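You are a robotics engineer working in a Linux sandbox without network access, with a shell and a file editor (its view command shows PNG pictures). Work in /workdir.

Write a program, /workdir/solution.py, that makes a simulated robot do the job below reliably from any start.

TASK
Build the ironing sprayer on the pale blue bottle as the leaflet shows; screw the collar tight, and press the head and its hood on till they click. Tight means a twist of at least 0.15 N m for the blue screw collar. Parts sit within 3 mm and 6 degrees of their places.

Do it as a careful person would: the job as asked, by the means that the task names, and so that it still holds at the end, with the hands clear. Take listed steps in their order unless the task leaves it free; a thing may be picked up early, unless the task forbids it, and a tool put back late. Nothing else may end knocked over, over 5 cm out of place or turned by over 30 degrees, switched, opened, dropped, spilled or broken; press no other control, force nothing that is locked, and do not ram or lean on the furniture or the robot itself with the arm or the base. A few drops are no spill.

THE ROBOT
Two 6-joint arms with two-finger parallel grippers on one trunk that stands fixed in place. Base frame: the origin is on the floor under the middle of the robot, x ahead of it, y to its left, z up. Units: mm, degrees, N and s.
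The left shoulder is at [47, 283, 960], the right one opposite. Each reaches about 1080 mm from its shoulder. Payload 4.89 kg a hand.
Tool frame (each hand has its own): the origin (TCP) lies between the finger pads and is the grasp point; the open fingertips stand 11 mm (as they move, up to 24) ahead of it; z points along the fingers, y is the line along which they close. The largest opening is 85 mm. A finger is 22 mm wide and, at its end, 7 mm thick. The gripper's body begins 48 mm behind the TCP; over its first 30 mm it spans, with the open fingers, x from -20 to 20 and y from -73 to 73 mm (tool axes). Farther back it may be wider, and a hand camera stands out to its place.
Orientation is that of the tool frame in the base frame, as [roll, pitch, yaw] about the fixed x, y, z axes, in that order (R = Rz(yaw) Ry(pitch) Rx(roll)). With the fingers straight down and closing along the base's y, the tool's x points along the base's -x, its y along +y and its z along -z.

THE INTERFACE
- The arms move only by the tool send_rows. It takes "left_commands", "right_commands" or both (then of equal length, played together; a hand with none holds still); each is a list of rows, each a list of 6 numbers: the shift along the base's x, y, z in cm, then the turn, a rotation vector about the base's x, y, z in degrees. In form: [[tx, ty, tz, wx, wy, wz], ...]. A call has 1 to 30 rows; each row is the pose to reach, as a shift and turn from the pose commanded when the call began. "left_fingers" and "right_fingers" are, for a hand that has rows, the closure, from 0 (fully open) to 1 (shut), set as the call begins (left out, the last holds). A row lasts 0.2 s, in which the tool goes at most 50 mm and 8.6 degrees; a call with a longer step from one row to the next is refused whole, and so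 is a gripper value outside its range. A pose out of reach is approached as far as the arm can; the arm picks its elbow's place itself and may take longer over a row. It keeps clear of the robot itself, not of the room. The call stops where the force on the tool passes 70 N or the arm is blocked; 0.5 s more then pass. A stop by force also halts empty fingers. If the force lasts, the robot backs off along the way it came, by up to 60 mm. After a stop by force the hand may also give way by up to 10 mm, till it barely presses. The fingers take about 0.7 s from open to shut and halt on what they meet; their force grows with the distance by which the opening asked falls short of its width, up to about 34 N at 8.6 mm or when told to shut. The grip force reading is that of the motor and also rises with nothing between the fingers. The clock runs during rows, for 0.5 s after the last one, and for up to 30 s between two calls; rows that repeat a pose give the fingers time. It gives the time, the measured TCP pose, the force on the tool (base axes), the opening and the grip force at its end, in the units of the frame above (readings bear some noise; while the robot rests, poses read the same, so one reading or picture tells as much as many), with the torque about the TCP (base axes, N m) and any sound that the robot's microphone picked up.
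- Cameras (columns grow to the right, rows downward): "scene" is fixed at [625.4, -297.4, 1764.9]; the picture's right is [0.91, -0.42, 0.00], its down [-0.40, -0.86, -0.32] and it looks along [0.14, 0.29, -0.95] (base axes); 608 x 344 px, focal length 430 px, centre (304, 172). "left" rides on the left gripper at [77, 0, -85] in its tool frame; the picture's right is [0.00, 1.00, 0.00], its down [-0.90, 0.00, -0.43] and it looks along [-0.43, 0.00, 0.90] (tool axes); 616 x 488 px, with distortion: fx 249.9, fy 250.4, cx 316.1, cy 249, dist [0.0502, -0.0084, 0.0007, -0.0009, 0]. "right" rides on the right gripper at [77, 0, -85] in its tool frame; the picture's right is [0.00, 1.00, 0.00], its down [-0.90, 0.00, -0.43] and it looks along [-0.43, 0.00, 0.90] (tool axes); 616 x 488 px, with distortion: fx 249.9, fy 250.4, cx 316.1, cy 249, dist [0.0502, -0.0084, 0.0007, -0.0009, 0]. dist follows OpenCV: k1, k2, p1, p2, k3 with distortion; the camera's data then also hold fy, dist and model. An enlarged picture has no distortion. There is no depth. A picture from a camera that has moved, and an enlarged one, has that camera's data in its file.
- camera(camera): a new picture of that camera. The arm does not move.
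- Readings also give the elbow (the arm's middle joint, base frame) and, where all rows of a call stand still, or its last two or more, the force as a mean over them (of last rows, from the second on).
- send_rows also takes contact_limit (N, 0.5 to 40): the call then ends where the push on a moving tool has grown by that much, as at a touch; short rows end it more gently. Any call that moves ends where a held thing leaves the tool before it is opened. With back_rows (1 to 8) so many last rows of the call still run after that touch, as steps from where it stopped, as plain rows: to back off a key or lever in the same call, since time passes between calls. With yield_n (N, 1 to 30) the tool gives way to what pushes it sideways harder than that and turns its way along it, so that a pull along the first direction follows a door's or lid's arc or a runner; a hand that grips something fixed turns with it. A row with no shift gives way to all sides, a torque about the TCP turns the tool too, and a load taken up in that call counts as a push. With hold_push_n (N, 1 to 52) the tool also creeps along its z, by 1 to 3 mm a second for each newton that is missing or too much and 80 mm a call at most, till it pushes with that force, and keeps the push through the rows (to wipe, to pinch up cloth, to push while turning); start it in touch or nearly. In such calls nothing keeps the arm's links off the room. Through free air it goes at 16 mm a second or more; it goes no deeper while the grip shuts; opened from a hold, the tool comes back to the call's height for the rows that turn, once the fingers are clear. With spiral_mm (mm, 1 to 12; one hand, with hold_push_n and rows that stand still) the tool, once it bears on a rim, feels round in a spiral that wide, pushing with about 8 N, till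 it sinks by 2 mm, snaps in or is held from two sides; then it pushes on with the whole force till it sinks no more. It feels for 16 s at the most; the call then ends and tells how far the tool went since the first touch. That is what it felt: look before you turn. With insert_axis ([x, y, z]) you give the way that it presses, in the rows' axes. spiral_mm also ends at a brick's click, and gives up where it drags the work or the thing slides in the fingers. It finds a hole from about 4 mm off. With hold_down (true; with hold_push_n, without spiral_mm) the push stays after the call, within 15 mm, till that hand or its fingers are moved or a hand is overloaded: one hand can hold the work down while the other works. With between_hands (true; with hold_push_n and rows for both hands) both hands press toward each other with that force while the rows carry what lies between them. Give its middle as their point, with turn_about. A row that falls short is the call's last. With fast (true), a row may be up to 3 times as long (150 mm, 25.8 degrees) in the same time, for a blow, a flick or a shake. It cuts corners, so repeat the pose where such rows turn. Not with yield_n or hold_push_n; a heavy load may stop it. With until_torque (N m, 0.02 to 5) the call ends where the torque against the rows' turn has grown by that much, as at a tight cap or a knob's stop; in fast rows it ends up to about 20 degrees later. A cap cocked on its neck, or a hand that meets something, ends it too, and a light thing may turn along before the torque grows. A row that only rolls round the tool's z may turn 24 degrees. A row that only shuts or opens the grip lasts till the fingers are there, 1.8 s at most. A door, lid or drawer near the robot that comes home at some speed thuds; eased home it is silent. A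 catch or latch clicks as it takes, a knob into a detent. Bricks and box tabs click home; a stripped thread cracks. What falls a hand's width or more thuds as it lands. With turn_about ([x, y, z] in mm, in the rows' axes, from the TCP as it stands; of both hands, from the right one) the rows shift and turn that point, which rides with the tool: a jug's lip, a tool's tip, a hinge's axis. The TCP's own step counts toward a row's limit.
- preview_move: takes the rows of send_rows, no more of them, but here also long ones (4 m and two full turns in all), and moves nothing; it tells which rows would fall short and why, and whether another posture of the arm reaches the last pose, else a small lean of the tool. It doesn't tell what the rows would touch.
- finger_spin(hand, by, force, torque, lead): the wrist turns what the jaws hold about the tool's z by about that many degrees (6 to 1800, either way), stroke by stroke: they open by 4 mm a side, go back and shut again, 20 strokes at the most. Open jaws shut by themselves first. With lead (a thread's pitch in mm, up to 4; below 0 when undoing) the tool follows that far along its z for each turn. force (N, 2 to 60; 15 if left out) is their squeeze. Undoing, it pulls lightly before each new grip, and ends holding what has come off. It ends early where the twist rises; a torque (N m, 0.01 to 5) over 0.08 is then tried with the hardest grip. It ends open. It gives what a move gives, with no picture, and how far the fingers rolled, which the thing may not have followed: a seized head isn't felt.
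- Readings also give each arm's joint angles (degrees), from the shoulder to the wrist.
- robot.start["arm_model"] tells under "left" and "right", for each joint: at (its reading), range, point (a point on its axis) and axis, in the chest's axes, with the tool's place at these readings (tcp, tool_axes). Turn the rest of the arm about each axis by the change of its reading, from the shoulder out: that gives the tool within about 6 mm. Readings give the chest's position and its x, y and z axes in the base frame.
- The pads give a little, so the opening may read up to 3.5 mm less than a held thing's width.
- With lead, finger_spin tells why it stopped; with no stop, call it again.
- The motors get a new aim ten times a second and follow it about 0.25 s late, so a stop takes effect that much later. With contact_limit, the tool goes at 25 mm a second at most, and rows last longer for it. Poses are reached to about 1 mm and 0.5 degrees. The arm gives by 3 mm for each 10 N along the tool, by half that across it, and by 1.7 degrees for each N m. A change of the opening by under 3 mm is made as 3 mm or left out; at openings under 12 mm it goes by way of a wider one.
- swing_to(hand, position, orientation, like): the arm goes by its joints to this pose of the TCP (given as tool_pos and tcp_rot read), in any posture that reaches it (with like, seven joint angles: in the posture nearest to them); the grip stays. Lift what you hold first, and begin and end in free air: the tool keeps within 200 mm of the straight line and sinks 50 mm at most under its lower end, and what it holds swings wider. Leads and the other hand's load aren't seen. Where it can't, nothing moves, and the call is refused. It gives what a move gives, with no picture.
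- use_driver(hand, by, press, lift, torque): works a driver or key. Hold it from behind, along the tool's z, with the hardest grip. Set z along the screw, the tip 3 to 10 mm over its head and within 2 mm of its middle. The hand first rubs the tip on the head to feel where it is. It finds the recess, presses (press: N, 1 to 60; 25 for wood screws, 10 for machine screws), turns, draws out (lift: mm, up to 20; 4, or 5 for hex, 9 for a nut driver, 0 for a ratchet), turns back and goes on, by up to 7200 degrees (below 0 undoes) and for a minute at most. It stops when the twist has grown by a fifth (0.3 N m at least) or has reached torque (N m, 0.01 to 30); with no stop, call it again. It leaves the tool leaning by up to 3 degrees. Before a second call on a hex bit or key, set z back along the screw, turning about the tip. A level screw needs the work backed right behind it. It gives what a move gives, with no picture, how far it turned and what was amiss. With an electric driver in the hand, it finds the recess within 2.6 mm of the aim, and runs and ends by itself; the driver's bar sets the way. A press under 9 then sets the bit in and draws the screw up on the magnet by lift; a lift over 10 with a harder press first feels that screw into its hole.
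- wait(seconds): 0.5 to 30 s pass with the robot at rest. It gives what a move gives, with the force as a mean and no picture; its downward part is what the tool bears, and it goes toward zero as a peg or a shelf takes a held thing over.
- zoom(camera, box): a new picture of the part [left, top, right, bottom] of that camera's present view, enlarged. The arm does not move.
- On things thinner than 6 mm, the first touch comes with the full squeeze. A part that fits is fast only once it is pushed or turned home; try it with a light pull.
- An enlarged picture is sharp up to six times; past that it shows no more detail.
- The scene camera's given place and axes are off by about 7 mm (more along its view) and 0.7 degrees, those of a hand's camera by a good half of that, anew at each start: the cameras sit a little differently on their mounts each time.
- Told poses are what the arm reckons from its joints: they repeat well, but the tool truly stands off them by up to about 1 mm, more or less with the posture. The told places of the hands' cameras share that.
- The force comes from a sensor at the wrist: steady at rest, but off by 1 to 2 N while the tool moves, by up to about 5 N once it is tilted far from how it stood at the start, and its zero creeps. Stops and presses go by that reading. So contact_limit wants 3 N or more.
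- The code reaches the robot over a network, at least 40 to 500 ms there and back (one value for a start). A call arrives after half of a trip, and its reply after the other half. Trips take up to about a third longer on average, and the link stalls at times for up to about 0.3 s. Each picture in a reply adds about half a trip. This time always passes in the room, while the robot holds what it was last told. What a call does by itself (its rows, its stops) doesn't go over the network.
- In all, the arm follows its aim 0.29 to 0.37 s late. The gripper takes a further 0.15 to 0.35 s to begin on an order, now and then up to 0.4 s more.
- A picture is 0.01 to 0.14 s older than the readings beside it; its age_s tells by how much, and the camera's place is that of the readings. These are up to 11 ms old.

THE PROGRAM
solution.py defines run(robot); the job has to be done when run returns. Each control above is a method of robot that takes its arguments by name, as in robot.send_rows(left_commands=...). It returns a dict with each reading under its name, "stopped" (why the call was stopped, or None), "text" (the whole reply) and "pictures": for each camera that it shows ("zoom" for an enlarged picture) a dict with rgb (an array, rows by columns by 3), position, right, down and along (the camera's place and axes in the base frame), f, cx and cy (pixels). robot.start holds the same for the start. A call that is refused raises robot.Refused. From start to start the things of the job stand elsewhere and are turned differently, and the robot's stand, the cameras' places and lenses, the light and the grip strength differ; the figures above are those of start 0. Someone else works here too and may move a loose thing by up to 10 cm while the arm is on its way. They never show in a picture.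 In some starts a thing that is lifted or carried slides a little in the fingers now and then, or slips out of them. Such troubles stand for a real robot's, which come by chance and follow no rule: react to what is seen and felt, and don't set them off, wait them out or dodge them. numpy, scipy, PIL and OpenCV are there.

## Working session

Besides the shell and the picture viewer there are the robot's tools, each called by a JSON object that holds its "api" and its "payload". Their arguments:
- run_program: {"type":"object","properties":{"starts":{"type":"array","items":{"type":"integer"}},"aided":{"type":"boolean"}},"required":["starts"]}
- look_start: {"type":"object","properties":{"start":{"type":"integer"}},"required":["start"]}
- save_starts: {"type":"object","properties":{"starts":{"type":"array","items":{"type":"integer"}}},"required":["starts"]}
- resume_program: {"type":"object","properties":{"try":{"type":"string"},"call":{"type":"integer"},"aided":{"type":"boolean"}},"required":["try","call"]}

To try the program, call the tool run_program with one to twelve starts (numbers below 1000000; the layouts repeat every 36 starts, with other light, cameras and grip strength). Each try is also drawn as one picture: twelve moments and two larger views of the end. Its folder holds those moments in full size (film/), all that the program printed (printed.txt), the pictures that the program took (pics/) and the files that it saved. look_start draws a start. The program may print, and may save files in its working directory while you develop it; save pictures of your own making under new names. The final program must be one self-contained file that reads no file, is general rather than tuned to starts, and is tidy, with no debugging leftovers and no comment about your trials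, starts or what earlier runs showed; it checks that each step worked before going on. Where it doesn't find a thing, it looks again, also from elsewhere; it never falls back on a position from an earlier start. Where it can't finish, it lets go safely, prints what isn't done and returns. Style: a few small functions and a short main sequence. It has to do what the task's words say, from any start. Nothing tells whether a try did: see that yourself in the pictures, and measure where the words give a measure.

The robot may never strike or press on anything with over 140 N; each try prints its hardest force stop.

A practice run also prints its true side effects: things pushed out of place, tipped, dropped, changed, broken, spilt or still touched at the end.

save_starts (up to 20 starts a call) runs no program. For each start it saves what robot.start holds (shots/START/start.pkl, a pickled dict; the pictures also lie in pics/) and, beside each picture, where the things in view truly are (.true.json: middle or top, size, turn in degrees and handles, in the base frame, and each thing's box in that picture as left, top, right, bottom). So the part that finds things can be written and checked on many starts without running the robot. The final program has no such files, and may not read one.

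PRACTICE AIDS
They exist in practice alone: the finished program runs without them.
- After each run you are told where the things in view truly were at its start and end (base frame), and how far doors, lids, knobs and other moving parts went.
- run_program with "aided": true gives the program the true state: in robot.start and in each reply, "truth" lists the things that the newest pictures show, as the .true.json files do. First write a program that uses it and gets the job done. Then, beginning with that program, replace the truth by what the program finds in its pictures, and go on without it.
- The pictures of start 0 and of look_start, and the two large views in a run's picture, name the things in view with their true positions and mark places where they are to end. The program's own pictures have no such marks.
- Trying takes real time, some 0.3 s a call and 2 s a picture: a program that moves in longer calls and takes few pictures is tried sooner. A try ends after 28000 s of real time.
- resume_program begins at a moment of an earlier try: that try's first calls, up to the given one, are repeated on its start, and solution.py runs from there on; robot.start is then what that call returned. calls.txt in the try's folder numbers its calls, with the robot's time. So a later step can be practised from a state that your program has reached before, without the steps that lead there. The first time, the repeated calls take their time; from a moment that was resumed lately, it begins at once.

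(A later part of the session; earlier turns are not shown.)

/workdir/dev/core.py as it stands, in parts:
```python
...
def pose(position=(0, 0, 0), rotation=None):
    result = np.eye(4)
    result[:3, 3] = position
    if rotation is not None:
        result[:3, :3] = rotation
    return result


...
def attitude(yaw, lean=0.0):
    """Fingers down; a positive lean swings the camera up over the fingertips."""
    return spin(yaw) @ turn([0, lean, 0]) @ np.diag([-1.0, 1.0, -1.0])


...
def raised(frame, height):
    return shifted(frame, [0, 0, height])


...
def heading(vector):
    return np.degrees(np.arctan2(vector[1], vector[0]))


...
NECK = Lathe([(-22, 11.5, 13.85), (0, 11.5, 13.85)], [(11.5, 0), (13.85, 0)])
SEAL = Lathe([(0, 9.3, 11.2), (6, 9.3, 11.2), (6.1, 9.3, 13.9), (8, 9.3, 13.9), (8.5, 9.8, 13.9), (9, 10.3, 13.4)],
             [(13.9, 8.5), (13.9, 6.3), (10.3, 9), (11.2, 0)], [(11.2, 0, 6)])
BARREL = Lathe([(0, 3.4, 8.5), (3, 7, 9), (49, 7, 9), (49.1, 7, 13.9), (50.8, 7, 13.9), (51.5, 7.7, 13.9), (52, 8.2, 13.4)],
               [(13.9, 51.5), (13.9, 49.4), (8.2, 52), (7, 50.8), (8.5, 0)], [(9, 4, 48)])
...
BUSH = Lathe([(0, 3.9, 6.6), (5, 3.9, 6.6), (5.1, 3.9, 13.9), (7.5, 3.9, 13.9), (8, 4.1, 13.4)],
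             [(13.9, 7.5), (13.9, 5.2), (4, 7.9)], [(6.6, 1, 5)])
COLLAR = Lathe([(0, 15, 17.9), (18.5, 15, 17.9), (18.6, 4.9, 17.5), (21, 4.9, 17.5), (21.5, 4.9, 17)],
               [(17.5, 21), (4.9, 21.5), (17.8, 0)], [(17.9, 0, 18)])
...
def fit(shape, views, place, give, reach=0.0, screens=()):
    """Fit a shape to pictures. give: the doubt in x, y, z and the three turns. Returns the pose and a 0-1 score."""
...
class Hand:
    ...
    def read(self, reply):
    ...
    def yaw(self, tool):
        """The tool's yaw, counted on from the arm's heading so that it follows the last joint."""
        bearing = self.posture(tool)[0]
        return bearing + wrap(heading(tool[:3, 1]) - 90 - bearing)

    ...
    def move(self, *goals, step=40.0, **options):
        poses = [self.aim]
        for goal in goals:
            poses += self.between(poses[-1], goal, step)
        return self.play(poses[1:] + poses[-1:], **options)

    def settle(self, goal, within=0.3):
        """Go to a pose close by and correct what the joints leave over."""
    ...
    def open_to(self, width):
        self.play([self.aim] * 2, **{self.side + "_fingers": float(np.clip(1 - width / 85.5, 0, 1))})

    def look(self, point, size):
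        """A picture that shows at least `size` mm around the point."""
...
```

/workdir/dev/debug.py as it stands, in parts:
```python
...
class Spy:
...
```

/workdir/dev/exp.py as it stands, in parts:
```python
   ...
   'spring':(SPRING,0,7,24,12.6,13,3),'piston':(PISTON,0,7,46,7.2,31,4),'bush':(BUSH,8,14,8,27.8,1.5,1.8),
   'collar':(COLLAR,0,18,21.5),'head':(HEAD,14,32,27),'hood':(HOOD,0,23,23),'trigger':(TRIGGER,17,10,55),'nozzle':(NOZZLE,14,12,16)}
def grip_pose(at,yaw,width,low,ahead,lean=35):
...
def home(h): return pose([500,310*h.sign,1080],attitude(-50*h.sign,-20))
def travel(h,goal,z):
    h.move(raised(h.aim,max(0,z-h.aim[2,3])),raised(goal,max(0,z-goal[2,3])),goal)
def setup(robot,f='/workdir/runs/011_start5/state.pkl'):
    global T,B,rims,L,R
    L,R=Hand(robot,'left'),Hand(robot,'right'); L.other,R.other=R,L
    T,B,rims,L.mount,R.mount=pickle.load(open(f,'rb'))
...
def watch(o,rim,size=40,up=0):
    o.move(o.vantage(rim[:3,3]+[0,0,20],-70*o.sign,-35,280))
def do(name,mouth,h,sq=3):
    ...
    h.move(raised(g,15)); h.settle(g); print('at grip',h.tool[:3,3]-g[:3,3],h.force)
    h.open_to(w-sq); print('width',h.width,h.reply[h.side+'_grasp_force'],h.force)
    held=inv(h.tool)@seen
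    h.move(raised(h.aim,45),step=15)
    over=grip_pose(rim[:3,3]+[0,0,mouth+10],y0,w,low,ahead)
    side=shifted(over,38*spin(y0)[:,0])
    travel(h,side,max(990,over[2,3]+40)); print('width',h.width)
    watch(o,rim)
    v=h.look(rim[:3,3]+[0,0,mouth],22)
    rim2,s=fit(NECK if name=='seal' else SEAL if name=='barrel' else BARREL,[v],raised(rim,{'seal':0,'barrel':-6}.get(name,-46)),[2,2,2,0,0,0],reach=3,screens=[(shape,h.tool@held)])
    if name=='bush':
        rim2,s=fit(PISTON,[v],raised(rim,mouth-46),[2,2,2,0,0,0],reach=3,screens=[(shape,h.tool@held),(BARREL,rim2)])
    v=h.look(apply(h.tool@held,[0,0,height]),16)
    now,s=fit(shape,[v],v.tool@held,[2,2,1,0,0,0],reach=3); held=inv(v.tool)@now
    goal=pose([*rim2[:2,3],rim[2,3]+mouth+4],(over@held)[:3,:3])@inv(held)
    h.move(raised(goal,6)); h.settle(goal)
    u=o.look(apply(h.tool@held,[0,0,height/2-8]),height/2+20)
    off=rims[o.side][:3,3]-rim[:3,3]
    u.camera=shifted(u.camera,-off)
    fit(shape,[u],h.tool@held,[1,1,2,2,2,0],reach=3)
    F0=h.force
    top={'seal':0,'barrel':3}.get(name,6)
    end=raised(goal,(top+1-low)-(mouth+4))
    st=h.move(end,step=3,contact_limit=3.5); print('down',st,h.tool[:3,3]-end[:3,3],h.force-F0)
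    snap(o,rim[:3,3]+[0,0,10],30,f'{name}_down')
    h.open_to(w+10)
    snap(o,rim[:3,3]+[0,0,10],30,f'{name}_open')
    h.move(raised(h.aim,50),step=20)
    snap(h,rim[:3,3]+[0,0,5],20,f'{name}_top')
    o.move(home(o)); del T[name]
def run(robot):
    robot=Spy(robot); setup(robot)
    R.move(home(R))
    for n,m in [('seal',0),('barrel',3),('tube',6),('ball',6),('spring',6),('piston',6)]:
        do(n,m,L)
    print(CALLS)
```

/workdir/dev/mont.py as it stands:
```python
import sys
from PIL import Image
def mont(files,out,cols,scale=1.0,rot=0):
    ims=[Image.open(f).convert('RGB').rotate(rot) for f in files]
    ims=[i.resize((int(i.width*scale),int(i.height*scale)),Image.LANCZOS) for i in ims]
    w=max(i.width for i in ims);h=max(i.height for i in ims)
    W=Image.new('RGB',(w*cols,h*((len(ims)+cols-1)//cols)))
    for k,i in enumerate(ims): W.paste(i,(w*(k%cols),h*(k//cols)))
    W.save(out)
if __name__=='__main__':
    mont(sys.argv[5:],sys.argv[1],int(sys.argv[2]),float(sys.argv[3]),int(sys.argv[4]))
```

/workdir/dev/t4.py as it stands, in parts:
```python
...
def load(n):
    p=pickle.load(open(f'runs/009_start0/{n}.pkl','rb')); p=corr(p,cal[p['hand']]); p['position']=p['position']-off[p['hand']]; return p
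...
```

```bash
cd /workdir && tail -60 runs/012_start5/printed.txt; tail -5 runs/012_start5/calls.txt; python3 -c "
import pickle
T,B,rims,a,b=pickle.load(open('runs/011_start5/state.pkl','rb'))
print(T,B,rims)
"; python3 lay.py; ls pics start0/pics; cat shots/5/pics/000_scene.true.json | head -c 5000
```

```text
  fit001_SEAL by do: [664.7  109.94 770.61] d=[-0.3  -0.06  0.  ] up=[0. 0.] yaw=0.0 score 1.00
at grip [0.02 0.05 0.82] [-2.6 -0.6 -0.1]
width 27.2 7.4 [-2.2 -0.7 -0.1]
width 27.2
  fit002_NECK by do: [785.08  -0.28 887.09] d=[ 0.15 -0.67 -0.02] up=[0. 0.] yaw=0.0 score 0.88
  fit003_SEAL by do: [754.04  22.11 895.48] d=[-0.09 -0.11 -0.5 ] up=[ 0.26 -0.03] yaw=-115.1 score 0.90
  fit004_SEAL by do: [784.11  -0.2  890.93] d=[-0.62  0.27 -0.38] up=[0.65 1.  ] yaw=-115.2 score 0.89
down None [ 0.14  0.9  -0.28] [-0.3  0.1  0. ]
===== barrel [32]
yaw 145.0 clear 41.23441806999293 place yaw 144.94889904771756 165.77301765815952
  fit005_BARREL by do: [606.24 134.3  762.61] d=[0.24 0.3  0.  ] up=[0. 0.] yaw=0.0 score 0.96
at grip [ 0.47 -0.82 -0.08] [-0.3 -1.2  0.6]
width 27.2 8.9 [-0.3 -1.1  0.7]
width 27.2
  fit006_SEAL by do: [785.18  -0.15 881.43] d=[ 0.25 -0.55  0.32] up=[0. 0.] yaw=0.0 score 0.99
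  fit007_BARREL by do: [753.41  22.47 899.84] d=[ 0.06 -0.42 -0.35] up=[ 0.16 -0.15] yaw=0.1 score 0.89
  fit008_BARREL by do: [783.93  -0.38 895.96] d=[-0.67  0.14  1.21] up=[-0.61 -1.13] yaw=-0.0 score 0.92
down None [-0.25 -0.09 -0.13] [0.1 0.  0.5]
===== tube [60]
yaw 145.0 clear 59.82896838681897 place yaw 144.94889904771756 165.7488407342834
  fit009_TUBE by do: [664.87 240.25 762.61] d=[-0.13  0.25  0.  ] up=[0. 0.] yaw=0.0 score 0.95
at grip [ 0.59  0.07 -0.18] [-0.6 -0.6  0.5]
width 12.8 10.3 [-0.3 -0.6  0.5]
width 12.8
  fit010_BARREL by do: [785.35   0.04 840.97] d=[ 0.42 -0.35 -0.14] up=[0. 0.] yaw=0.0 score 0.92
  fit011_TUBE by do: [753.91  21.97 903.87] d=[ 0.5   0.08 -0.31] up=[ 0.16 -0.15] yaw=0.1 score 0.85
  fit012_TUBE by do: [784.81  -0.07 897.51] d=[-0.06  0.01  0.21] up=[-0.27  0.24] yaw=0.0 score 0.89
down None [0.48 0.41 0.01] [ 0.  -0.3  0. ]
===== ball [89]
yaw 145.0 clear 19.6282555833438 place yaw 144.94889904771756 165.77203727523417
  fit013_BALL by do: [770.64 119.88 778.31] d=[ 0.64 -0.12  0.  ] up=[0. 0.] yaw=0.0 score 0.60
at grip [ 0.12  0.27 -0.78] [-0.8 -1.2  0.7]
width 8.3 8.4 [-0.8 -0.7  0.6]
width 8.3
  fit014_BARREL by do: [785.35   0.38 840.68] d=[ 0.41 -0.01 -0.42] up=[0. 0.] yaw=0.0 score 0.90
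  fit015_BALL by do: [754.25  22.71 903.57] d=[-0.2   0.49 -0.11] up=[ 0.21 -0.09] yaw=0.0 score 0.93
  fit016_BALL by do: [785.44   0.67 897.1 ] d=[0. 0. 0.] up=[-0. -0.] yaw=0.0 score 0.00
down None [ 0.33  0.21 -0.39] [ 0.  -0.1 -0.4]
===== spring [117]
yaw 145.0 clear 9.525390464119482 place yaw 144.94889904771756 165.7403509191106
  fit017_SPRING by do: [712.74 -13.49 762.61] d=[-0.26  0.51  0.  ] up=[0. 0.] yaw=0.0 score 0.82
at grip [ 0.24 -0.02  0.02] [-0.3 -0.4  1.3]
width 12.8 11.9 [-0.2 -0.7  1. ]
width 12.8
  fit018_BARREL by do: [785.28   0.51 840.44] d=[ 0.35  0.11 -0.67] up=[0. 0.] yaw=0.0 score 0.89
  fit019_SPRING by do: [754.73  22.62 902.86] d=[ 1.03 -0.07  0.38] up=[ 0.22 -0.11] yaw=0.0 score 0.84
  fit020_SPRING by do: [783.66   0.12 896.17] d=[-0.61  0.29 -0.63] up=[-0.28  0.9 ] yaw=0.0 score 0.81
down None [ 0.3  -0.02 -0.28] [ 0.1  0.1 -0.1]
===== piston [142]
yaw 145.0 clear 22.890571520598375 place yaw 144.94889904771756 165.71951765942842
  fit021_PISTON by do: [700.98 133.31 762.61] d=[-0.02  0.31  0.  ] up=[0. 0.] yaw=0.0 score 0.72
at grip [-0.29  0.12 -0.06] [-0.2 -1.2  0.7]
width 7.1 25.6 [-0.4 -1.5  0.9]
width 7.1
  fit022_BARREL by do: [784.42   0.2  841.17] d=[-0.51 -0.2   0.06] up=[0. 0.] yaw=0.0 score 0.91
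  fit023_PISTON by do: [754.66  22.05 903.57] d=[ 0.47 -0.06  0.1 ] up=[ 0.19 -0.1 ] yaw=0.0 score 0.69
  fit024_PISTON by do: [784.51   0.   896.82] d=[-0.14 -0.24  0.02] up=[-0.36  0.08] yaw=0.0 score 0.70
  [164 send_rows t=284.1] stopped in row 9 (left hand): the force on the tool changed by as much as was asked; the commanded pose now lies on the row's line, as far along as the tool got
down stopped in row 9 (left hand): the force on the tool changed by as much as was asked; the commanded pose now lies on the row's line, as far along as the tool got [ 0.32  0.32 14.73] [-0.3  0.6  1.1]
[170]
194 285.9 s send_rows
195 286.0 s zoom
196 287.7 s send_rows
197 287.8 s zoom
198 290.5 s send_rows
{'seal': array([665., 110., 774.]), 'barrel': array([606., 134., 788.]), 'tube': array([665., 240., 802.]), 'ball': array([770., 120., 782.]), 'spring': array([713., -14., 774.]), 'piston': array([701., 133., 785.]), 'bush': array([ 665., -110.,  774.]), 'trigger': array([ 775., -119.,  806.]), 'nozzle': array([ 775., -205.,  784.]), 'collar': array([ 644., -177.,  773.]), 'head': array([ 665., -259.,  789.]), 'hood': array([ 792., -311.,  773.]), 'bottle': array([785.,   0., 824.])} [785.   0. 762.] {'right': array([[ 1.00000000e+00,  0.00000000e+00,  0.00000000e+00,
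         7.85273775e+02],
       [ 0.00000000e+00,  1.00000000e+00,  0.00000000e+00,
        -4.28072631e-01],
       [ 0.00000000e+00,  0.00000000e+00,  1.00000000e+00,
         8.87591517e+02],
       [ 0.00000000e+00,  0.00000000e+00,  0.00000000e+00,
         1.00000000e+00]]), 'left': array([[1.00000000e+00, 0.00000000e+00, 0.00000000e+00, 7.84933159e+02],
       [0.00000000e+00, 1.00000000e+00, 0.00000000e+00, 3.97130115e-01],
       [0.00000000e+00, 0.00000000e+00, 1.00000000e+00, 8.87108047e+02],
       [0.00000000e+00, 0.00000000e+00, 0.00000000e+00, 1.00000000e+00]])}
{'long dip tube', 'white pump barrel', 'white spray head', 'sprayer work board', 'red spray nozzle', 'steel return spring', 'blue head hood', 'steel valve ball', 'blue screw collar', 'black neck seal', 'pale blue sprayer bottle', 'yellow guide bush', 'blue trigger', 'green pump piston'}
 0 B=[835.   0.] z=762.0 barr(-194,  77,  15) spri( -82,  82, 171) pist( -59,  26,  33) coll( -38,-346, 172) hood(-120,-163, -37) 
 1 B=[785. 100.] z=762.0 barr( -65,-110,-157) spri( -64, 134,  76) pist( -33,  53, 179) coll( -27,-339, 105) hood(-119,-188, 125) 
 2 B=[885.  50.] z=762.0 barr(-195,  97,  31) spri(  -2, -61, 125) pist( -60,  67, -95) coll( -72,-193,-109) hood( -68,-351,  75) 
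 3 B=[885. 100.] z=762.0 barr(-197, -39, -46) spri( -91, -61, 154) pist( -47, 125, -23) coll( -79,-176,-134) hood( -63,-255, 132) 
 4 B=[885. 100.] z=762.0 barr(-120, 175, -90) spri( -74, 108,  15) pist( -21,  59,  87) coll( -83,-346, 169) hood( -60,-255,  17) 
 5 B=[785.   0.] z=762.0 barr(-179, 134,  65) spri( -72, -14, 129) pist( -84, 133, -85) coll(-141,-177,-105) hood(   7,-311,  38) 
 6 B=[885.  50.] z=762.0 barr(-120, 175, -90) spri( -83, -35,  39) pist( -15,  88, 164) coll( -98,-336,  61) hood( -89,-179,  42) 
 7 B=[885.  50.] z=762.0 barr(-145,  34,  68) spri( -65,   2,-162) pist(  11,  85, -29) coll( -56,-362, -38) hood( -58,-252, -12) 
 8 B=[935.  50.] z=762.0 barr(-198, 106,  72) spri( -51, -26, -95) pist( -69,  76, -57) coll( -89,-194, 103) hood( -39,-347,  32) 
 9 B=[835. 150.] z=762.0 barr(-185,  71,  77) spri( -82,  34, -91) pist( -36, 149,-132) coll( -72,-222, 147) hood(-125,-366,  45) 
10 B=[835.   0.] z=762.0 barr(-142,  39,-126) spri(  22, 120,-117) pist( -45, -68, -28) coll( -73,-198, 152) hood( -73,-304, -21) 
11 B=[835.   0.] z=762.0 barr( -58, -78, -44) spri( -71, 143, 131) pist( -85,  69,-122) coll( -68,-142, 143) hood( -16,-306, -14) 
12 B=[885. 150.] z=762.0 barr(-155,  50,   1) spri( -54,  62, 132) pist( -98, -36,-145) coll(-138,-159, 159) hood( -49,-340,-154) 
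13 B=[835. 150.] z=762.0 barr(-163,  54,  68) spri(  12, 147, -54) pist( -67, 130, 178) coll( -67,-190, 156) hood( -72,-303, 108) 
14 B=[885.   0.] z=762.0 barr(-118, -57,-131) spri( -56,  91,-149) pist( -15, 250, -90) coll( -32,-361,-150) hood( -80,-179,  12) 
15 B=[885.   0.] z=762.0 barr(-140,  10,  96) spri( -98,  66, 153) pist( -28,  51,-135) coll( -16,-348,-134) hood(-105,-166,  26) 
16 B=[885.   0.] z=762.0 barr(-206, -53,-114) spri( -78,  76, -96) pist( -47,  80,-104) coll(-135,-168, 149) hood(  -5,-326,-119) 
17 B=[935.  50.] z=762.0 barr(-162, -34, 120) spri( -89,  66,  74) pist( -57,   5,-168) coll(-144,-166, -78) hood(  21,-354, -31) 
18 B=[885. 100.] z=762.0 barr(-120, 175, -90) spri( -54, -66,  37) pist( -82, -61,  -2) coll( -94,-347, -47) hood(-129,-190,-175) 
19 B=[785. 100.] z=762.0 barr(-170, 133, -28) spri(  36,  73, -75) pist(  29, -51,-105) coll( -64,-236, 124) hood(-144,-174,  39) 
20 B=[835. 150.] z=762.0 barr(-172, -12,-144) spri( -78,  74,  43) pist( -74, 122,  96) coll( -96,-328, -79) hood( -38,-329,-138) 
21 B=[835.   0.] z=762.0 barr(-177,  96, 104) spri(  20,  57,  19) pist(  20, 133, 167) coll( -18,-335,   1) hood( -38,-281,-113) 
22 B=[785. 150.] z=762.0 barr(-166,  41, 112) spri( -60, -69, -97) pist(  26, 147,-154) coll( -71,-164,  22) hood( -61,-287,-164) 
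23 B=[835. 100.] z=762.0 barr(-188,  65, -23) spri(  20, 125,  12) pist( -66,   1, -34) coll( -71,-359, -60) hood( -34,-285, 158) 
24 B=[785.   0.] z=762.0 barr(-153,  23, -18) spri(  27,  83, -15) pist( -20, 149,-145) coll( -77,-345, 175) hood(-128,-154,-175) 
25 B=[835.  50.] z=762.0 barr(-196, 137,  99) spri( -32,  58,  98) pist( -62, -30,  32) coll( -90,-328, -83) hood(  11,-334, -77) 
26 B=[785. 150.] z=762.0 barr(-116,  24,-110) spri( -15, 185, -90) pist( -77,  92,  91) coll( -79,-166,-120) hood(  30,-327,  87) 
27 B=[785.   0.] z=762.0 barr(-173, -86,-168) spri( -59,  63, -43) pist( -72, 152, -81) coll( -74,-262,   1) hood( -53,-380, 119) 
28 B=[835. 100.] z=762.0 barr(-177,  -6, 164) spri(  -7,  71, 155) pist(  12, 142,-132) coll( -62,-274,-161) hood( -81,-166, -55) 
29 B=[935.   0.] z=762.0 barr(-183,-138,  77) spri( -34, -53,-150) pist( -71,  36,  79) coll(-120,-180, -90) hood( -54,-218,  96) 
30 B=[835. 150.] z=762.0 barr(-156, -60,  50) spri( -78, 100, -76) pist( -15, 250, -90) coll( -64,-340, -26) hood(   3,-310,  14) 
31 B=[835.   0.] z=762.0 barr(-120, 175, -90) spri( -65, -30,  55) pist( -44, 151,  61) coll(  -6,-361, -72) hood( -66,-315, 174) 
32 B=[835. 100.] z=762.0 barr(-189,  48, 157) spri(-107, -44,  31) pist( -82,  58, -81) coll( -88,-176, 122) hood(-121,-353, -32) 
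33 B=[785.  50.] z=762.0 barr(-174, 113,-169) spri(  10,  55, -25) pist( -79, 113,  70) coll(-102,-169, -88) hood( -39,-258, -73) 
34 B=[835. 100.] z=762.0 barr(-118,  69,-180) spri( -65,   6,-177) pist( -91, -26, -76) coll(-124,-160, 101) hood( -71,-328, 171) 
35 B=[835. 100.] z=762.0 barr(-190, -18, -63) spri(-110, -43,-114) pist( -42, 102,  22) coll( -70,-354, 121) hood( -37,-275, 134) 
pics:
m0.png
m1.png
m2.png
m3.png
n1.png
n2.png
n3.png
n4.png
n5.png
n6.png
n7.png
n8.png

start0/pics:
000_left.json
000_left.png
000_right.json
000_right.png
000_scene.json
000_scene.png
{"time_s": 0.0, "things": [{"name": "black neck seal", "centre": [665.0, 110.0, 774.0], "size": [28.0, 28.0, 9.0], "yaw": -90.0, "tilt": 0, "foot_top_z": [770.0, 779.0], "box": [258, 170, 269, 179]}, {"name": "white pump barrel", "centre": [606.0, 134.0, 788.0], "size": [28.0, 28.0, 52.0], "yaw": 65.0, "tilt": 0, "foot_top_z": [762.0, 814.0], "box": [230, 159, 242, 181]}, {"name": "long dip tube", "centre": [665.0, 240.0, 802.0], "size": [13.0, 13.0, 80.0], "yaw": -90.0, "tilt": 0, "foot_top_z": [762.0, 842.0], "box": [244, 122, 250, 137]}, {"name": "steel valve ball", "centre": [770.0, 120.0, 782.0], "size": [9.0, 9.0, 9.0], "yaw": -90.0, "tilt": 0, "foot_top_z": [778.0, 786.0]}, {"name": "steel return spring", "centre": [713.0, -14.0, 774.0], "size": [13.0, 12.0, 24.0], "yaw": 129.0, "tilt": 0, "foot_top_z": [762.0, 786.0], "box": [297, 199, 303, 210]}, {"name": "green pump piston", "centre": [701.0, 133.0, 785.0], "size": [13.0, 13.0, 46.0], "yaw": -85.0, "tilt": 0, "foot_top_z": [762.0, 808.0], "box": [272, 155, 278, 171]}, {"name": "yellow guide bush", "centre": [665.0, -110.0, 774.0], "size": [28.0, 28.0, 8.0], "yaw": -90.0, "tilt": 0, "foot_top_z": [770.0, 778.0], "box": [288, 235, 301, 247]},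 {"name": "blue trigger", "centre": [775.0, -119.0, 806.0], "size": [19.0, 16.0, 55.0], "yaw": -90.0, "tilt": 0, "foot_top_z": [779.0, 834.0], "box": [340, 210, 351, 228]}, {"name": "red spray nozzle", "centre": [775.0, -205.0, 784.0], "size": [19.0, 16.0, 16.0], "yaw": -90.0, "tilt": 0, "foot_top_z": [776.0, 792.0], "box": [358, 251, 370, 265]}, {"name": "blue screw collar", "centre": [644.0, -177.0, 773.0], "size": [36.0, 36.0, 22.0], "yaw": -105.0, "tilt": 0, "foot_top_z": [762.0, 783.0], "box": [287, 260, 306, 281]}, {"name": "white spray head", "centre": [665.0, -259.0, 789.0], "size": [62.0, 18.0, 27.0], "yaw": -90.0, "tilt": 0, "foot_top_z": [776.0, 803.0], "box": [315, 281, 335, 314]}, {"name": "blue head hood", "centre": [792.0, -311.0, 773.0], "size": [39.0, 25.0, 23.0], "yaw": 38.0, "tilt": 0, "foot_top_z": [762.0, 785.0], "box": [388, 290, 410, 318]}, {"name": "pale blue sprayer bottle", "centre": [785.0, 0.0, 824.0], "size": [58.0, 58.0, 125.0], "yaw": -90.0, "tilt": 0, "foot_top_z": [762.0, 887.0], "box": [313, 150, 343, 199]}]}
```

View /workdir/runs/012_start5/film.png

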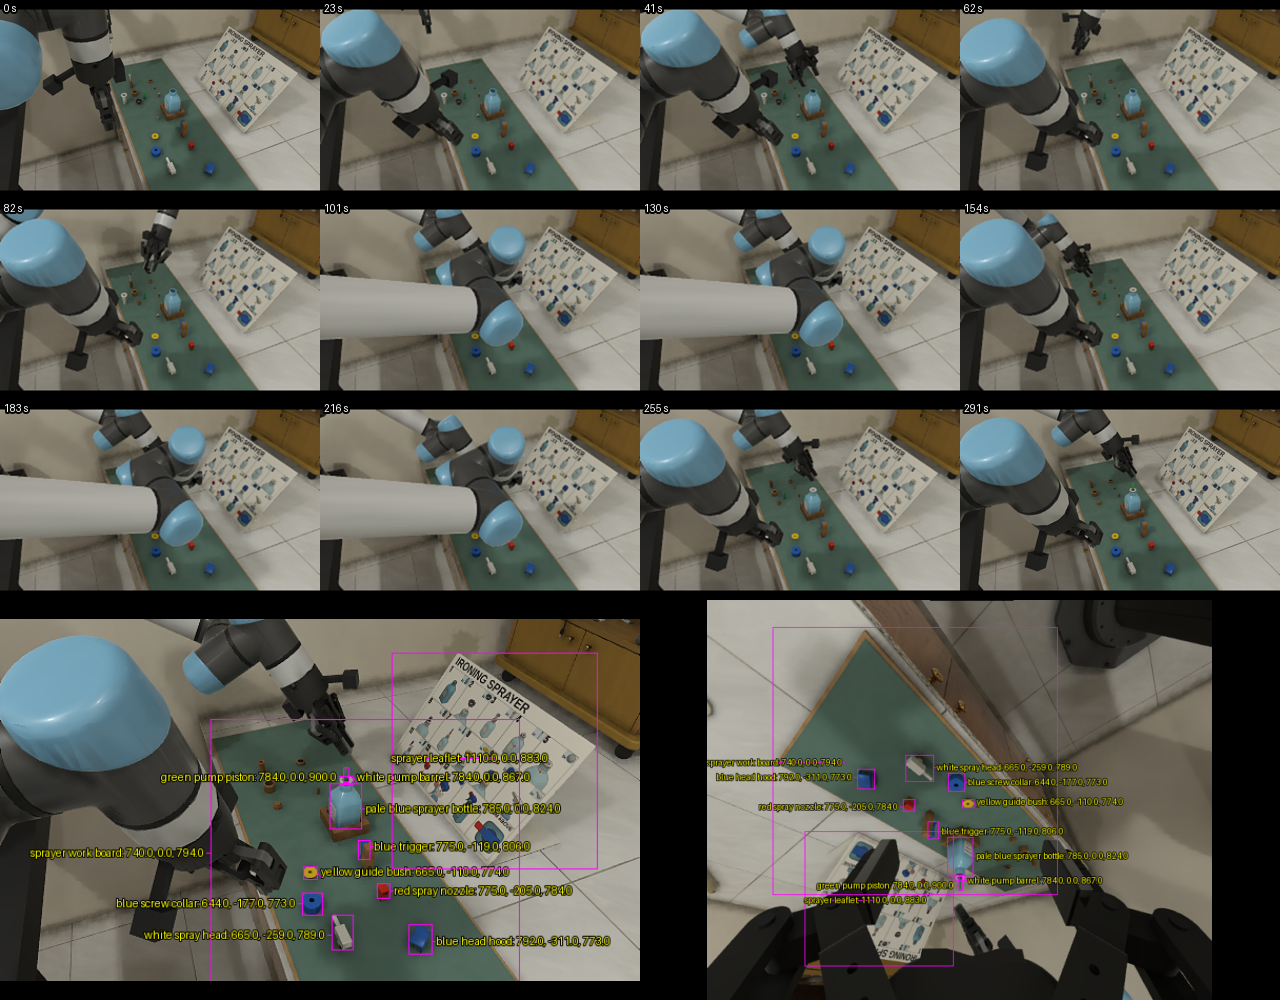

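```bash
cd /workdir && python3 - <<'E'
s=open('dev/exp.py').read()
s=s[:s.index('def run(robot):')]
s=s.replace("'collar':(COLLAR,0,18,21.5)","'collar':(COLLAR,0,18,21.5,35.8,3,2)")
s=s.replace("if name=='bush':\n","if name in('bush','collar'):\n")
s=s.replace("rim2,s=fit(NECK if name=='seal' else SEAL if name=='barrel' else BARREL,[v],raised(rim,{'seal':0,'barrel':-6}.get(name,-46))","rim2,s=fit(NECK if name=='seal' else SEAL if name=='barrel' else BUSH if name=='collar' else BARREL,[v],raised(rim,{'seal':0,'barrel':-6,'collar':1}.get(name,-46))")
s=s.replace("v=h.look(rim[:3,3]+[0,0,mouth],22)","v=h.look(rim[:3,3]+[0,0,min(mouth,20)],24)")
s=s.replace("""    end=raised(goal,(top+1-low)-(mouth+4))
    st=h.move(end,step=3,contact_limit=3.5); print('down',st,h.tool[:3,3]-end[:3,3],h.force-F0)
""","""    end=raised(goal,({'bush':5.5,'collar':-8}[name] if name in('bush','collar') else top+1-low)-(mouth+4))
    if name=='bush': end=raised(end,0)
    st=h.move(end,step=3,contact_limit=3.5); print('down',st,h.tool[:3,3]-end[:3,3],h.force-F0,'part z',(h.tool@held)[2,3]-rim[2,3])
""")
open('dev/exp.py','w').write(s)
open('dev/e1.py','w').write('''
def run(robot):
    robot=Spy(robot); setup(robot)
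    for n in ['seal','barrel','tube','ball','spring','piston']: del T[n]
    travel(L,home(L),1050)
    do('bush',36.5,R)
    do('collar',36.5,R)
    print(CALLS)
''')
E
cat dev/core.py dev/debug.py dev/exp.py dev/e1.py > solution.py
```

```text
(no output)
```

{"api": "resume_program", "payload": {"try": "012_start5", "call": 198, "aided": true}}

```text
start 5: the program ran to its end; ended at 383 s after 59 calls; force stops 0; side effects: none; picture: runs/013_start5/film.png
truly, at the start (base frame, mm): black neck seal middle [665.0, 110.0, 774.0], turned -90.0 degrees; white pump barrel middle [606.0, 134.0, 788.0], turned 65.0 degrees; long dip tube middle [665.0, 240.0, 802.0], turned -90.0 degrees; steel valve ball middle [770.0, 120.0, 782.0], turned -90.0 degrees; steel return spring middle [713.0, -14.0, 774.0], turned 129.0 degrees; green pump piston middle [701.0, 133.0, 785.0], turned -85.0 degrees; yellow guide bush middle [665.0, -110.0, 774.0], turned -90.0 degrees; blue trigger middle [775.0, -119.0, 806.0], turned -90.0 degrees; red spray nozzle middle [775.0, -205.0, 784.0], turned -90.0 degrees; blue screw collar middle [644.0, -177.0, 773.0], turned -105.0 degrees; white spray head middle [665.0, -259.0, 789.0], turned -90.0 degrees; blue head hood middle [792.0, -311.0, 773.0], turned 38.0 degrees; pale blue sprayer bottle middle [785.0, 0.0, 824.0], turned -90.0 degrees
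truly, at the end (base frame, mm): black neck seal middle [785.0, 0.0, 885.0], turned 158.0 degrees; steel valve ball middle [785.0, 0.0, 854.0], turned -91.0 degrees; steel return spring middle [785.0, 0.0, 865.0], turned 129.0 degrees; green pump piston middle [785.0, 0.0, 900.0], turned -84.0 degrees; yellow guide bush middle [785.0, 0.0, 892.0], turned -86.0 degrees; blue trigger middle [775.0, -119.0, 806.0], turned -90.0 degrees; red spray nozzle middle [775.0, -205.0, 784.0], turned -90.0 degrees; blue screw collar middle [785.0, 0.0, 897.0], turned -164.0 degrees; white spray head middle [665.0, -259.0, 789.0], turned -90.0 degrees; blue head hood middle [792.0, -311.0, 773.0], turned 38.0 degrees; pale blue sprayer bottle middle [785.0, 0.0, 824.0], turned -90.0 degrees; sprayer work board middle [740.0, 0.0, 794.0], turned -90.0 degrees; sprayer leaflet middle [1110.0, 0.0, 883.0], turned -90.0 degrees
truly, parts that move: left built-in cupboard door turns from 0 (shut) to 108 (open) degrees: 0 at the start, 0 to 0 on the way, 0 at the end
===== bush [2]
yaw -145.0 clear 15.767373486832962 place yaw -144.93871990449782 -165.78021676804977
  fit001_BUSH by do: [ 665.11 -110.37  771.09] d=[ 0.11 -0.37  0.  ] up=[0. 0.] yaw=0.0 score 0.82
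at grip [-0.29 -0.41 -0.06] [-1.4  0.6  1.1]
width 27.5 8.8 [-1.2  0.6  1. ]
width 27.5
  fit002_BARREL by do: [784.12   0.03 841.4 ] d=[-1.15  0.46 -0.2 ] up=[0. 0.] yaw=0.0 score 0.89
  fit003_PISTON by do: [784.05   0.26 877.38] d=[-1.23  0.69 -0.71] up=[0. 0.] yaw=0.0 score 0.61
  fit004_BUSH by do: [754.61 -21.51 933.56] d=[ 0.08 -0.22 -0.51] up=[0.16 0.05] yaw=0.0 score 0.99
  fit005_BUSH by do: [784.02  -0.01 928.35] d=[ 0.14 -0.02  0.38] up=[-0.13  0.03] yaw=0.0 score 0.77
down None [ 0.41  0.39 -0.51] [0.1 0.4 0.3] part z 4.985685320382117
===== collar [31]
yaw -85.0 clear 10.538185685076629 place yaw -144.93871990449782 -165.78487974460793
  fit006_COLLAR by do: [ 644.33 -177.49  763.09] d=[ 0.33 -0.49  0.  ] up=[0. 0.] yaw=0.0 score 0.86
at grip [-0.28  0.44 -0.66] [-0.9  1.9 -0.1]
width 35.2 8.9 [-0.8  1.7  0. ]
width 35.2
  fit007_BUSH by do: [784.11  -0.09 887.74] d=[-1.17  0.33 -0.85] up=[0. 0.] yaw=0.0 score 0.90
  fit008_PISTON by do: [784.31  -0.06 877.58] d=[-0.96  0.37 -0.51] up=[0. 0.] yaw=0.0 score 0.51
  fit009_COLLAR by do: [754.38 -22.08 934.5 ] d=[-0.1  0.3  0.3] up=[-0.17  0.03] yaw=-60.1 score 0.95
  fit010_COLLAR by do: [784.85  -0.87 927.17] d=[ 0.28 -0.51 -0.75] up=[-0.57  1.05] yaw=-60.2 score 0.85
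  [53 send_rows t=376.6] stopped in row 17 (right hand): the force on the tool changed by as much as was asked; the commanded pose now lies on the row's line, as far along as the tool got
down stopped in row 17 (right hand): the force on the tool changed by as much as was asked; the commanded pose now lies on the row's line, as far along as the tool got [0.5  0.4  8.22] [ 0.  -0.6  0.8] part z 0.22664160522822385
[59]
```

```bash
cd /workdir/runs/013_start5 && python3 ../../dev/mont.py m.png 4 0.55 0 fit00[1-5]*.jpg bush_*.jpg fit00[6-9]*.jpg fit010*.jpg collar_*.jpg; tail -8 calls.txt
```

```text
250 372.4 s zoom
251 376.6 s send_rows
252 376.7 s zoom
253 378.4 s send_rows
254 378.6 s zoom
255 380.2 s send_rows
256 380.4 s zoom
257 383.0 s send_rows
```

View /workdir/runs/013_start5/m.png

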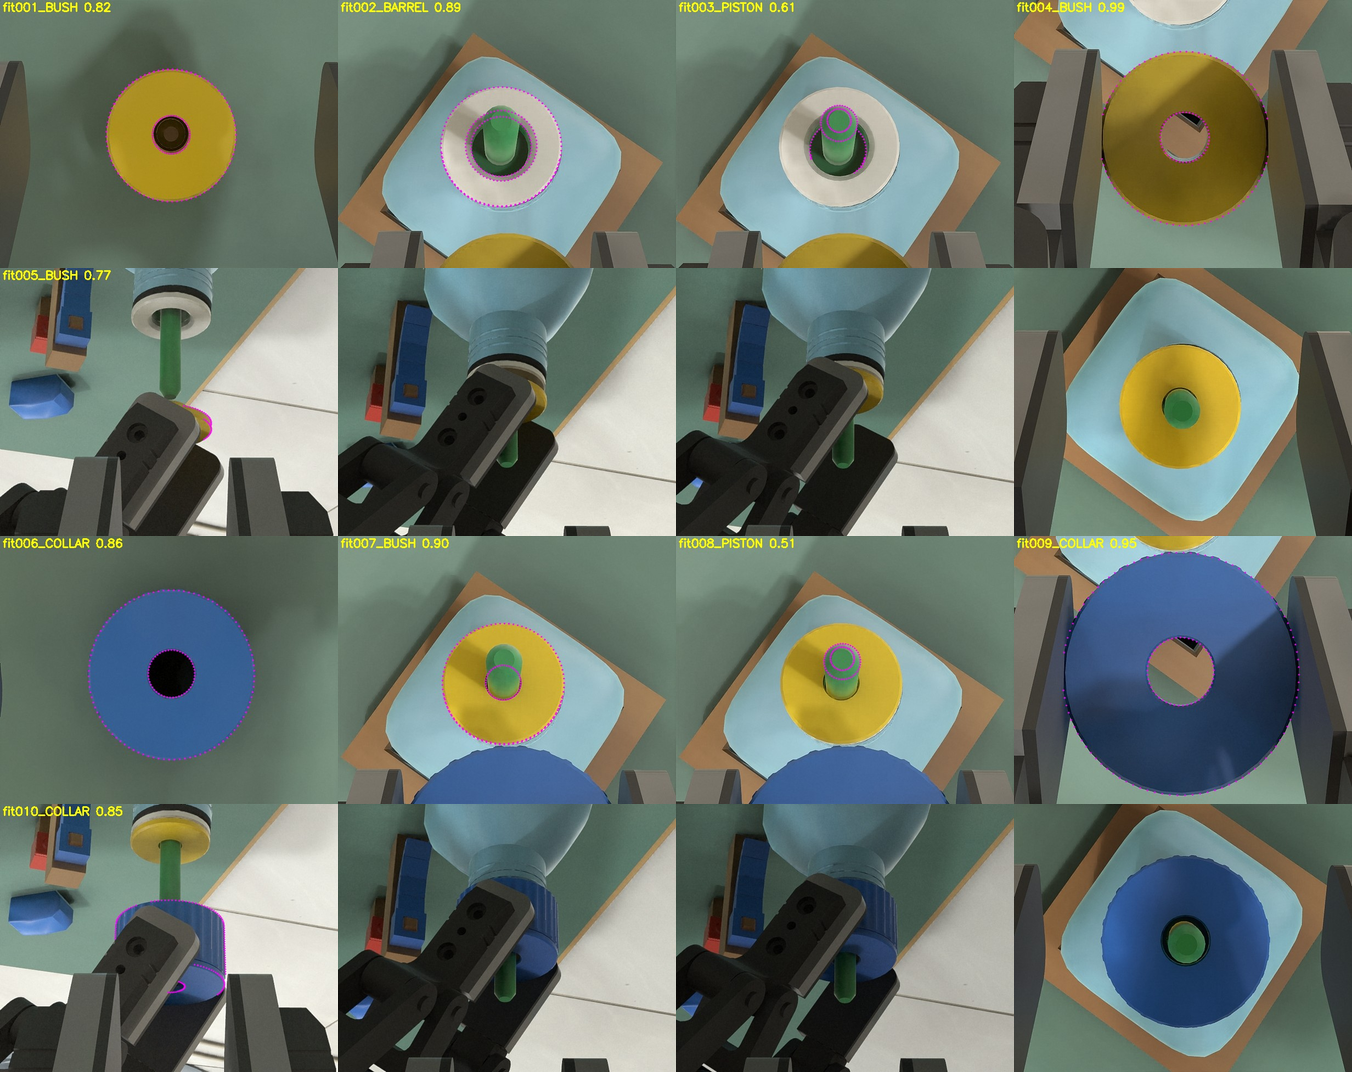

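```bash
cd /workdir && cat > dev/e1.py <<'E'
def tru(h,*names):
    r=h.robot.camera(camera=h.side)
    for t in r['truth']['things'] if isinstance(r['truth'],dict) else r['truth']:
        if any(n in t['name'] for n in names): print('   T',t['name'],t['centre'],t['yaw'],t['tilt'],t['foot_top_z'])
def run(robot):
    robot=Spy(robot); setup(robot)
    h=R; rim=rims['right']; o=L
    watch(o,rims['left'])
    tw=heading(rim[:3,3]-h.base)
    v=h.look(rim[:3,3]+[0,0,20],24)
    c,s=fit(COLLAR,[v],rim,[2,2,2,0,0,0],reach=3)
    h.open_to(46)
    z=rim[2,3]+28.5
    P0=lambda yaw,z: pose([*c[:2,3],z],attitude(yaw,-35))
    h.move(raised(h.aim,30),P0(tw+45,z+60))
    for k in range(16):
        h.move(P0(tw+45,z)); h.settle(P0(tw+45,z))
        F0,T0=h.force,h.torque
        h.open_to(35.8-5)
        print(k,'grip',h.width,h.reply['right_grasp_force'],h.force-F0,h.torque-T0)
        st=h.move(P0(tw-45,z-1.2),until_torque=0.2)
        print(k,'turned',st,h.yaw(h.tool)-tw,h.tool[:3,3],h.force-F0,h.torque-T0)
        tru(o,'collar','bottle')
        h.open_to(46)
        u=o.look(rims['left'][:3,3]+[0,0,10],30)
        cc,s=fit(COLLAR,[u],raised(rims['left'],z-28.5-rim[2,3]),[.3,.3,3,1,1,0],reach=4)
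        z=rim[2,3]+28.5+cc[2,3]-rims['left'][2,3]
        if st: break
    print(CALLS)
E
cat dev/core.py dev/debug.py dev/exp.py dev/e1.py > solution.py
```

```text
(no output)
```

{"api": "resume_program", "payload": {"try": "013_start5", "call": 257, "aided": true}}

```text
start 5: the program ran to its end; ended at 486 s after 63 calls; force stops 0; side effects: none; picture: runs/014_start5/film.png
truly, at the start (base frame, mm): black neck seal middle [665.0, 110.0, 774.0], turned -90.0 degrees; white pump barrel middle [606.0, 134.0, 788.0], turned 65.0 degrees; long dip tube middle [665.0, 240.0, 802.0], turned -90.0 degrees; steel valve ball middle [770.0, 120.0, 782.0], turned -90.0 degrees; steel return spring middle [713.0, -14.0, 774.0], turned 129.0 degrees; green pump piston middle [701.0, 133.0, 785.0], turned -85.0 degrees; yellow guide bush middle [665.0, -110.0, 774.0], turned -90.0 degrees; blue trigger middle [775.0, -119.0, 806.0], turned -90.0 degrees; red spray nozzle middle [775.0, -205.0, 784.0], turned -90.0 degrees; blue screw collar middle [644.0, -177.0, 773.0], turned -105.0 degrees; white spray head middle [665.0, -259.0, 789.0], turned -90.0 degrees; blue head hood middle [792.0, -311.0, 773.0], turned 38.0 degrees; pale blue sprayer bottle middle [785.0, 0.0, 824.0], turned -90.0 degrees
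truly, at the end (base frame, mm): green pump piston middle [785.0, 0.0, 900.0], turned -83.0 degrees; blue trigger middle [775.0, -119.0, 806.0], turned -90.0 degrees; red spray nozzle middle [775.0, -205.0, 784.0], turned -90.0 degrees; blue screw collar middle [785.0, 0.0, 892.0], turned 35.0 degrees; white spray head middle [665.0, -259.0, 789.0], turned -90.0 degrees; blue head hood middle [792.0, -311.0, 773.0], turned 38.0 degrees; pale blue sprayer bottle middle [785.0, 0.0, 824.0], turned -88.0 degrees; sprayer work board middle [740.0, 0.0, 794.0], turned -90.0 degrees; sprayer leaflet middle [1110.0, 0.0, 883.0], turned -90.0 degrees
truly, parts that move: left built-in cupboard door turns from 0 (shut) to 108 (open) degrees: 0 at the start, 0 to 0 on the way, 0 at the end
ed None -45.00363682480289 [785.4  -0.2 916. ] [-1.  -2.7  3.7] [ 0.27 -0.07  0.24]
   T blue screw collar [784.0, 0.0, 896.0] 106.0 0 [885.0, 907.0]
   T pale blue sprayer bottle [785.0, 0.0, 825.0] -93.0 0 [762.0, 887.0]
  fit002_COLLAR by run: [784.85   0.4  886.  ] d=[-0.09  0.   -1.11] up=[0.6  0.15] yaw=-0.0 score 0.86
1 grip 35.5 17.5 [ 0.2 -0.3  0. ] [0.01 0.01 0.01]
1 turned None -44.961280095502204 [785.1  -0.1 914.9] [-1.6 -2.   3.8] [ 0.19 -0.17  0.1 ]
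   T blue screw collar [785.0, 0.0, 895.0] 16.0 0 [884.0, 906.0]
   T pale blue sprayer bottle [785.0, 0.0, 825.0] -93.0 0 [762.0, 887.0]
  fit003_COLLAR by run: [784.88   0.41 885.2 ] d=[-0.06  0.01 -0.8 ] up=[0.59 0.04] yaw=-0.0 score 0.93
2 grip 35.5 17.9 [ 0.4  0.2 -0.2] [-0.03  0.04  0.03]
2 turned None -44.90377953121637 [785.2  -0.4 913.7] [-0.4 -1.4  0.4] [ 0.29 -0.05  0.21]
   T blue screw collar [785.0, -1.0, 895.0] -74.0 0 [884.0, 905.0]
   T pale blue sprayer bottle [785.0, 0.0, 825.0] -93.0 0 [762.0, 887.0]
  fit004_COLLAR by run: [784.82   0.39 884.58] d=[-0.11 -0.01 -0.63] up=[0.43 0.1 ] yaw=-0.0 score 0.89
3 grip 35.5 18.2 [-0.3  0.4  2.6] [-0.01 -0.02  0.01]
3 turned None -44.83463843804748 [785.3  -0.4 913.4] [-0.5 -2.   1.6] [0.13 0.02 0.16]
   T blue screw collar [785.0, 0.0, 894.0] -163.0 0 [883.0, 905.0]
   T pale blue sprayer bottle [785.0, 0.0, 825.0] -93.0 0 [762.0, 887.0]
  fit005_COLLAR by run: [784.91   0.41 883.74] d=[-0.02  0.02 -0.84] up=[ 0.62 -0.02] yaw=0.0 score 0.87
4 grip 36.0 17.6 [ 0.2 -0.2  0. ] [0.04 0.   0.01]
4 turned None -45.16128009550218 [785.   -0.1 912.4] [-1.4 -1.9  2.4] [ 0.34 -0.04  0.2 ]
   T blue screw collar [786.0, 0.0, 893.0] 107.0 0 [882.0, 904.0]
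   T pale blue sprayer bottle [785.0, 0.0, 825.0] -93.0 0 [762.0, 887.0]
  fit006_COLLAR by run: [784.79   0.39 883.12] d=[-0.14 -0.01 -0.62] up=[0.49 0.12] yaw=-0.0 score 0.92
5 grip 35.5 17.8 [ 0.2 -0.2  0.2] [0.02 0.02 0.01]
  [60 send_rows t=484.0] stopped in row 13 (right hand): the torque grew by the amount asked; the commanded pose is now the measured one
5 turned stopped in row 13 (right hand): the torque grew by the amount asked; the commanded pose is now the measured one -27.346278732441 [785.3  -0.7 911.7] [-0.4 -2.3  0.2] [ 0.18 -0.06  0.09]
   T blue screw collar [784.0, -1.0, 892.0] 35.0 0 [882.0, 903.0]
   T pale blue sprayer bottle [785.0, 0.0, 825.0] -88.0 0 [762.0, 887.0]
  fit007_COLLAR by run: [784.74   0.34 882.19] d=[-0.2  -0.06 -0.93] up=[0.01 0.19] yaw=-0.0 score 1.00
[63]
```

```bash
cd /workdir && python3 - <<'E'
s=open('dev/e1.py').read()
s=s[:s.index('def run(robot):')]+'''
def run(robot):
    robot=Spy(robot); setup(robot)
    h=R; rim=rims['right']; o=L
    tw=heading(rim[:3,3]-h.base)
    z=rim[2,3]+28.5-4.9
    P0=lambda yaw,z: pose([785.2,-0.4,z],attitude(yaw,-35))
    for k in range(9):
        h.move(P0(tw+45,z)); h.settle(P0(tw+45,z))
        print(k,'open ',h.force,h.torque)
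        h.open_to(35.8-5)
        print(k,'grip ',h.force,h.torque)
        for a in (22,0,-22,-45):
            st=h.move(P0(tw+a,z-.75*(45-a)/90),until_torque=0.35)
            print(k,a,'turn ',h.force,h.torque,round(h.yaw(h.tool)-tw,1),h.tool[:3,3])
            if st: break
        r=h.read(robot.wait(seconds=0.5)); print(k,'wait ',h.force,h.torque)
        tru(o,'collar','bottle')
        h.open_to(46)
        print(k,'open ',h.force,h.torque)
        u=o.look(rims['left'][:3,3]+[0,0,10],30)
        cc,s=fit(COLLAR,[u],raised(rims['left'],z-28.5-rim[2,3]),[.3,.3,3,1,1,0],reach=4)
        z=rim[2,3]+28.5+cc[2,3]-rims['left'][2,3]
        if st and k>2: break
    print(CALLS)
'''
open('dev/e1.py','w').write(s)
E
cat dev/core.py dev/debug.py dev/exp.py dev/e1.py > solution.py; tail -2 runs/014_start5/calls.txt
```

```text
319 485.8 s send_rows
320 485.9 s zoom
```

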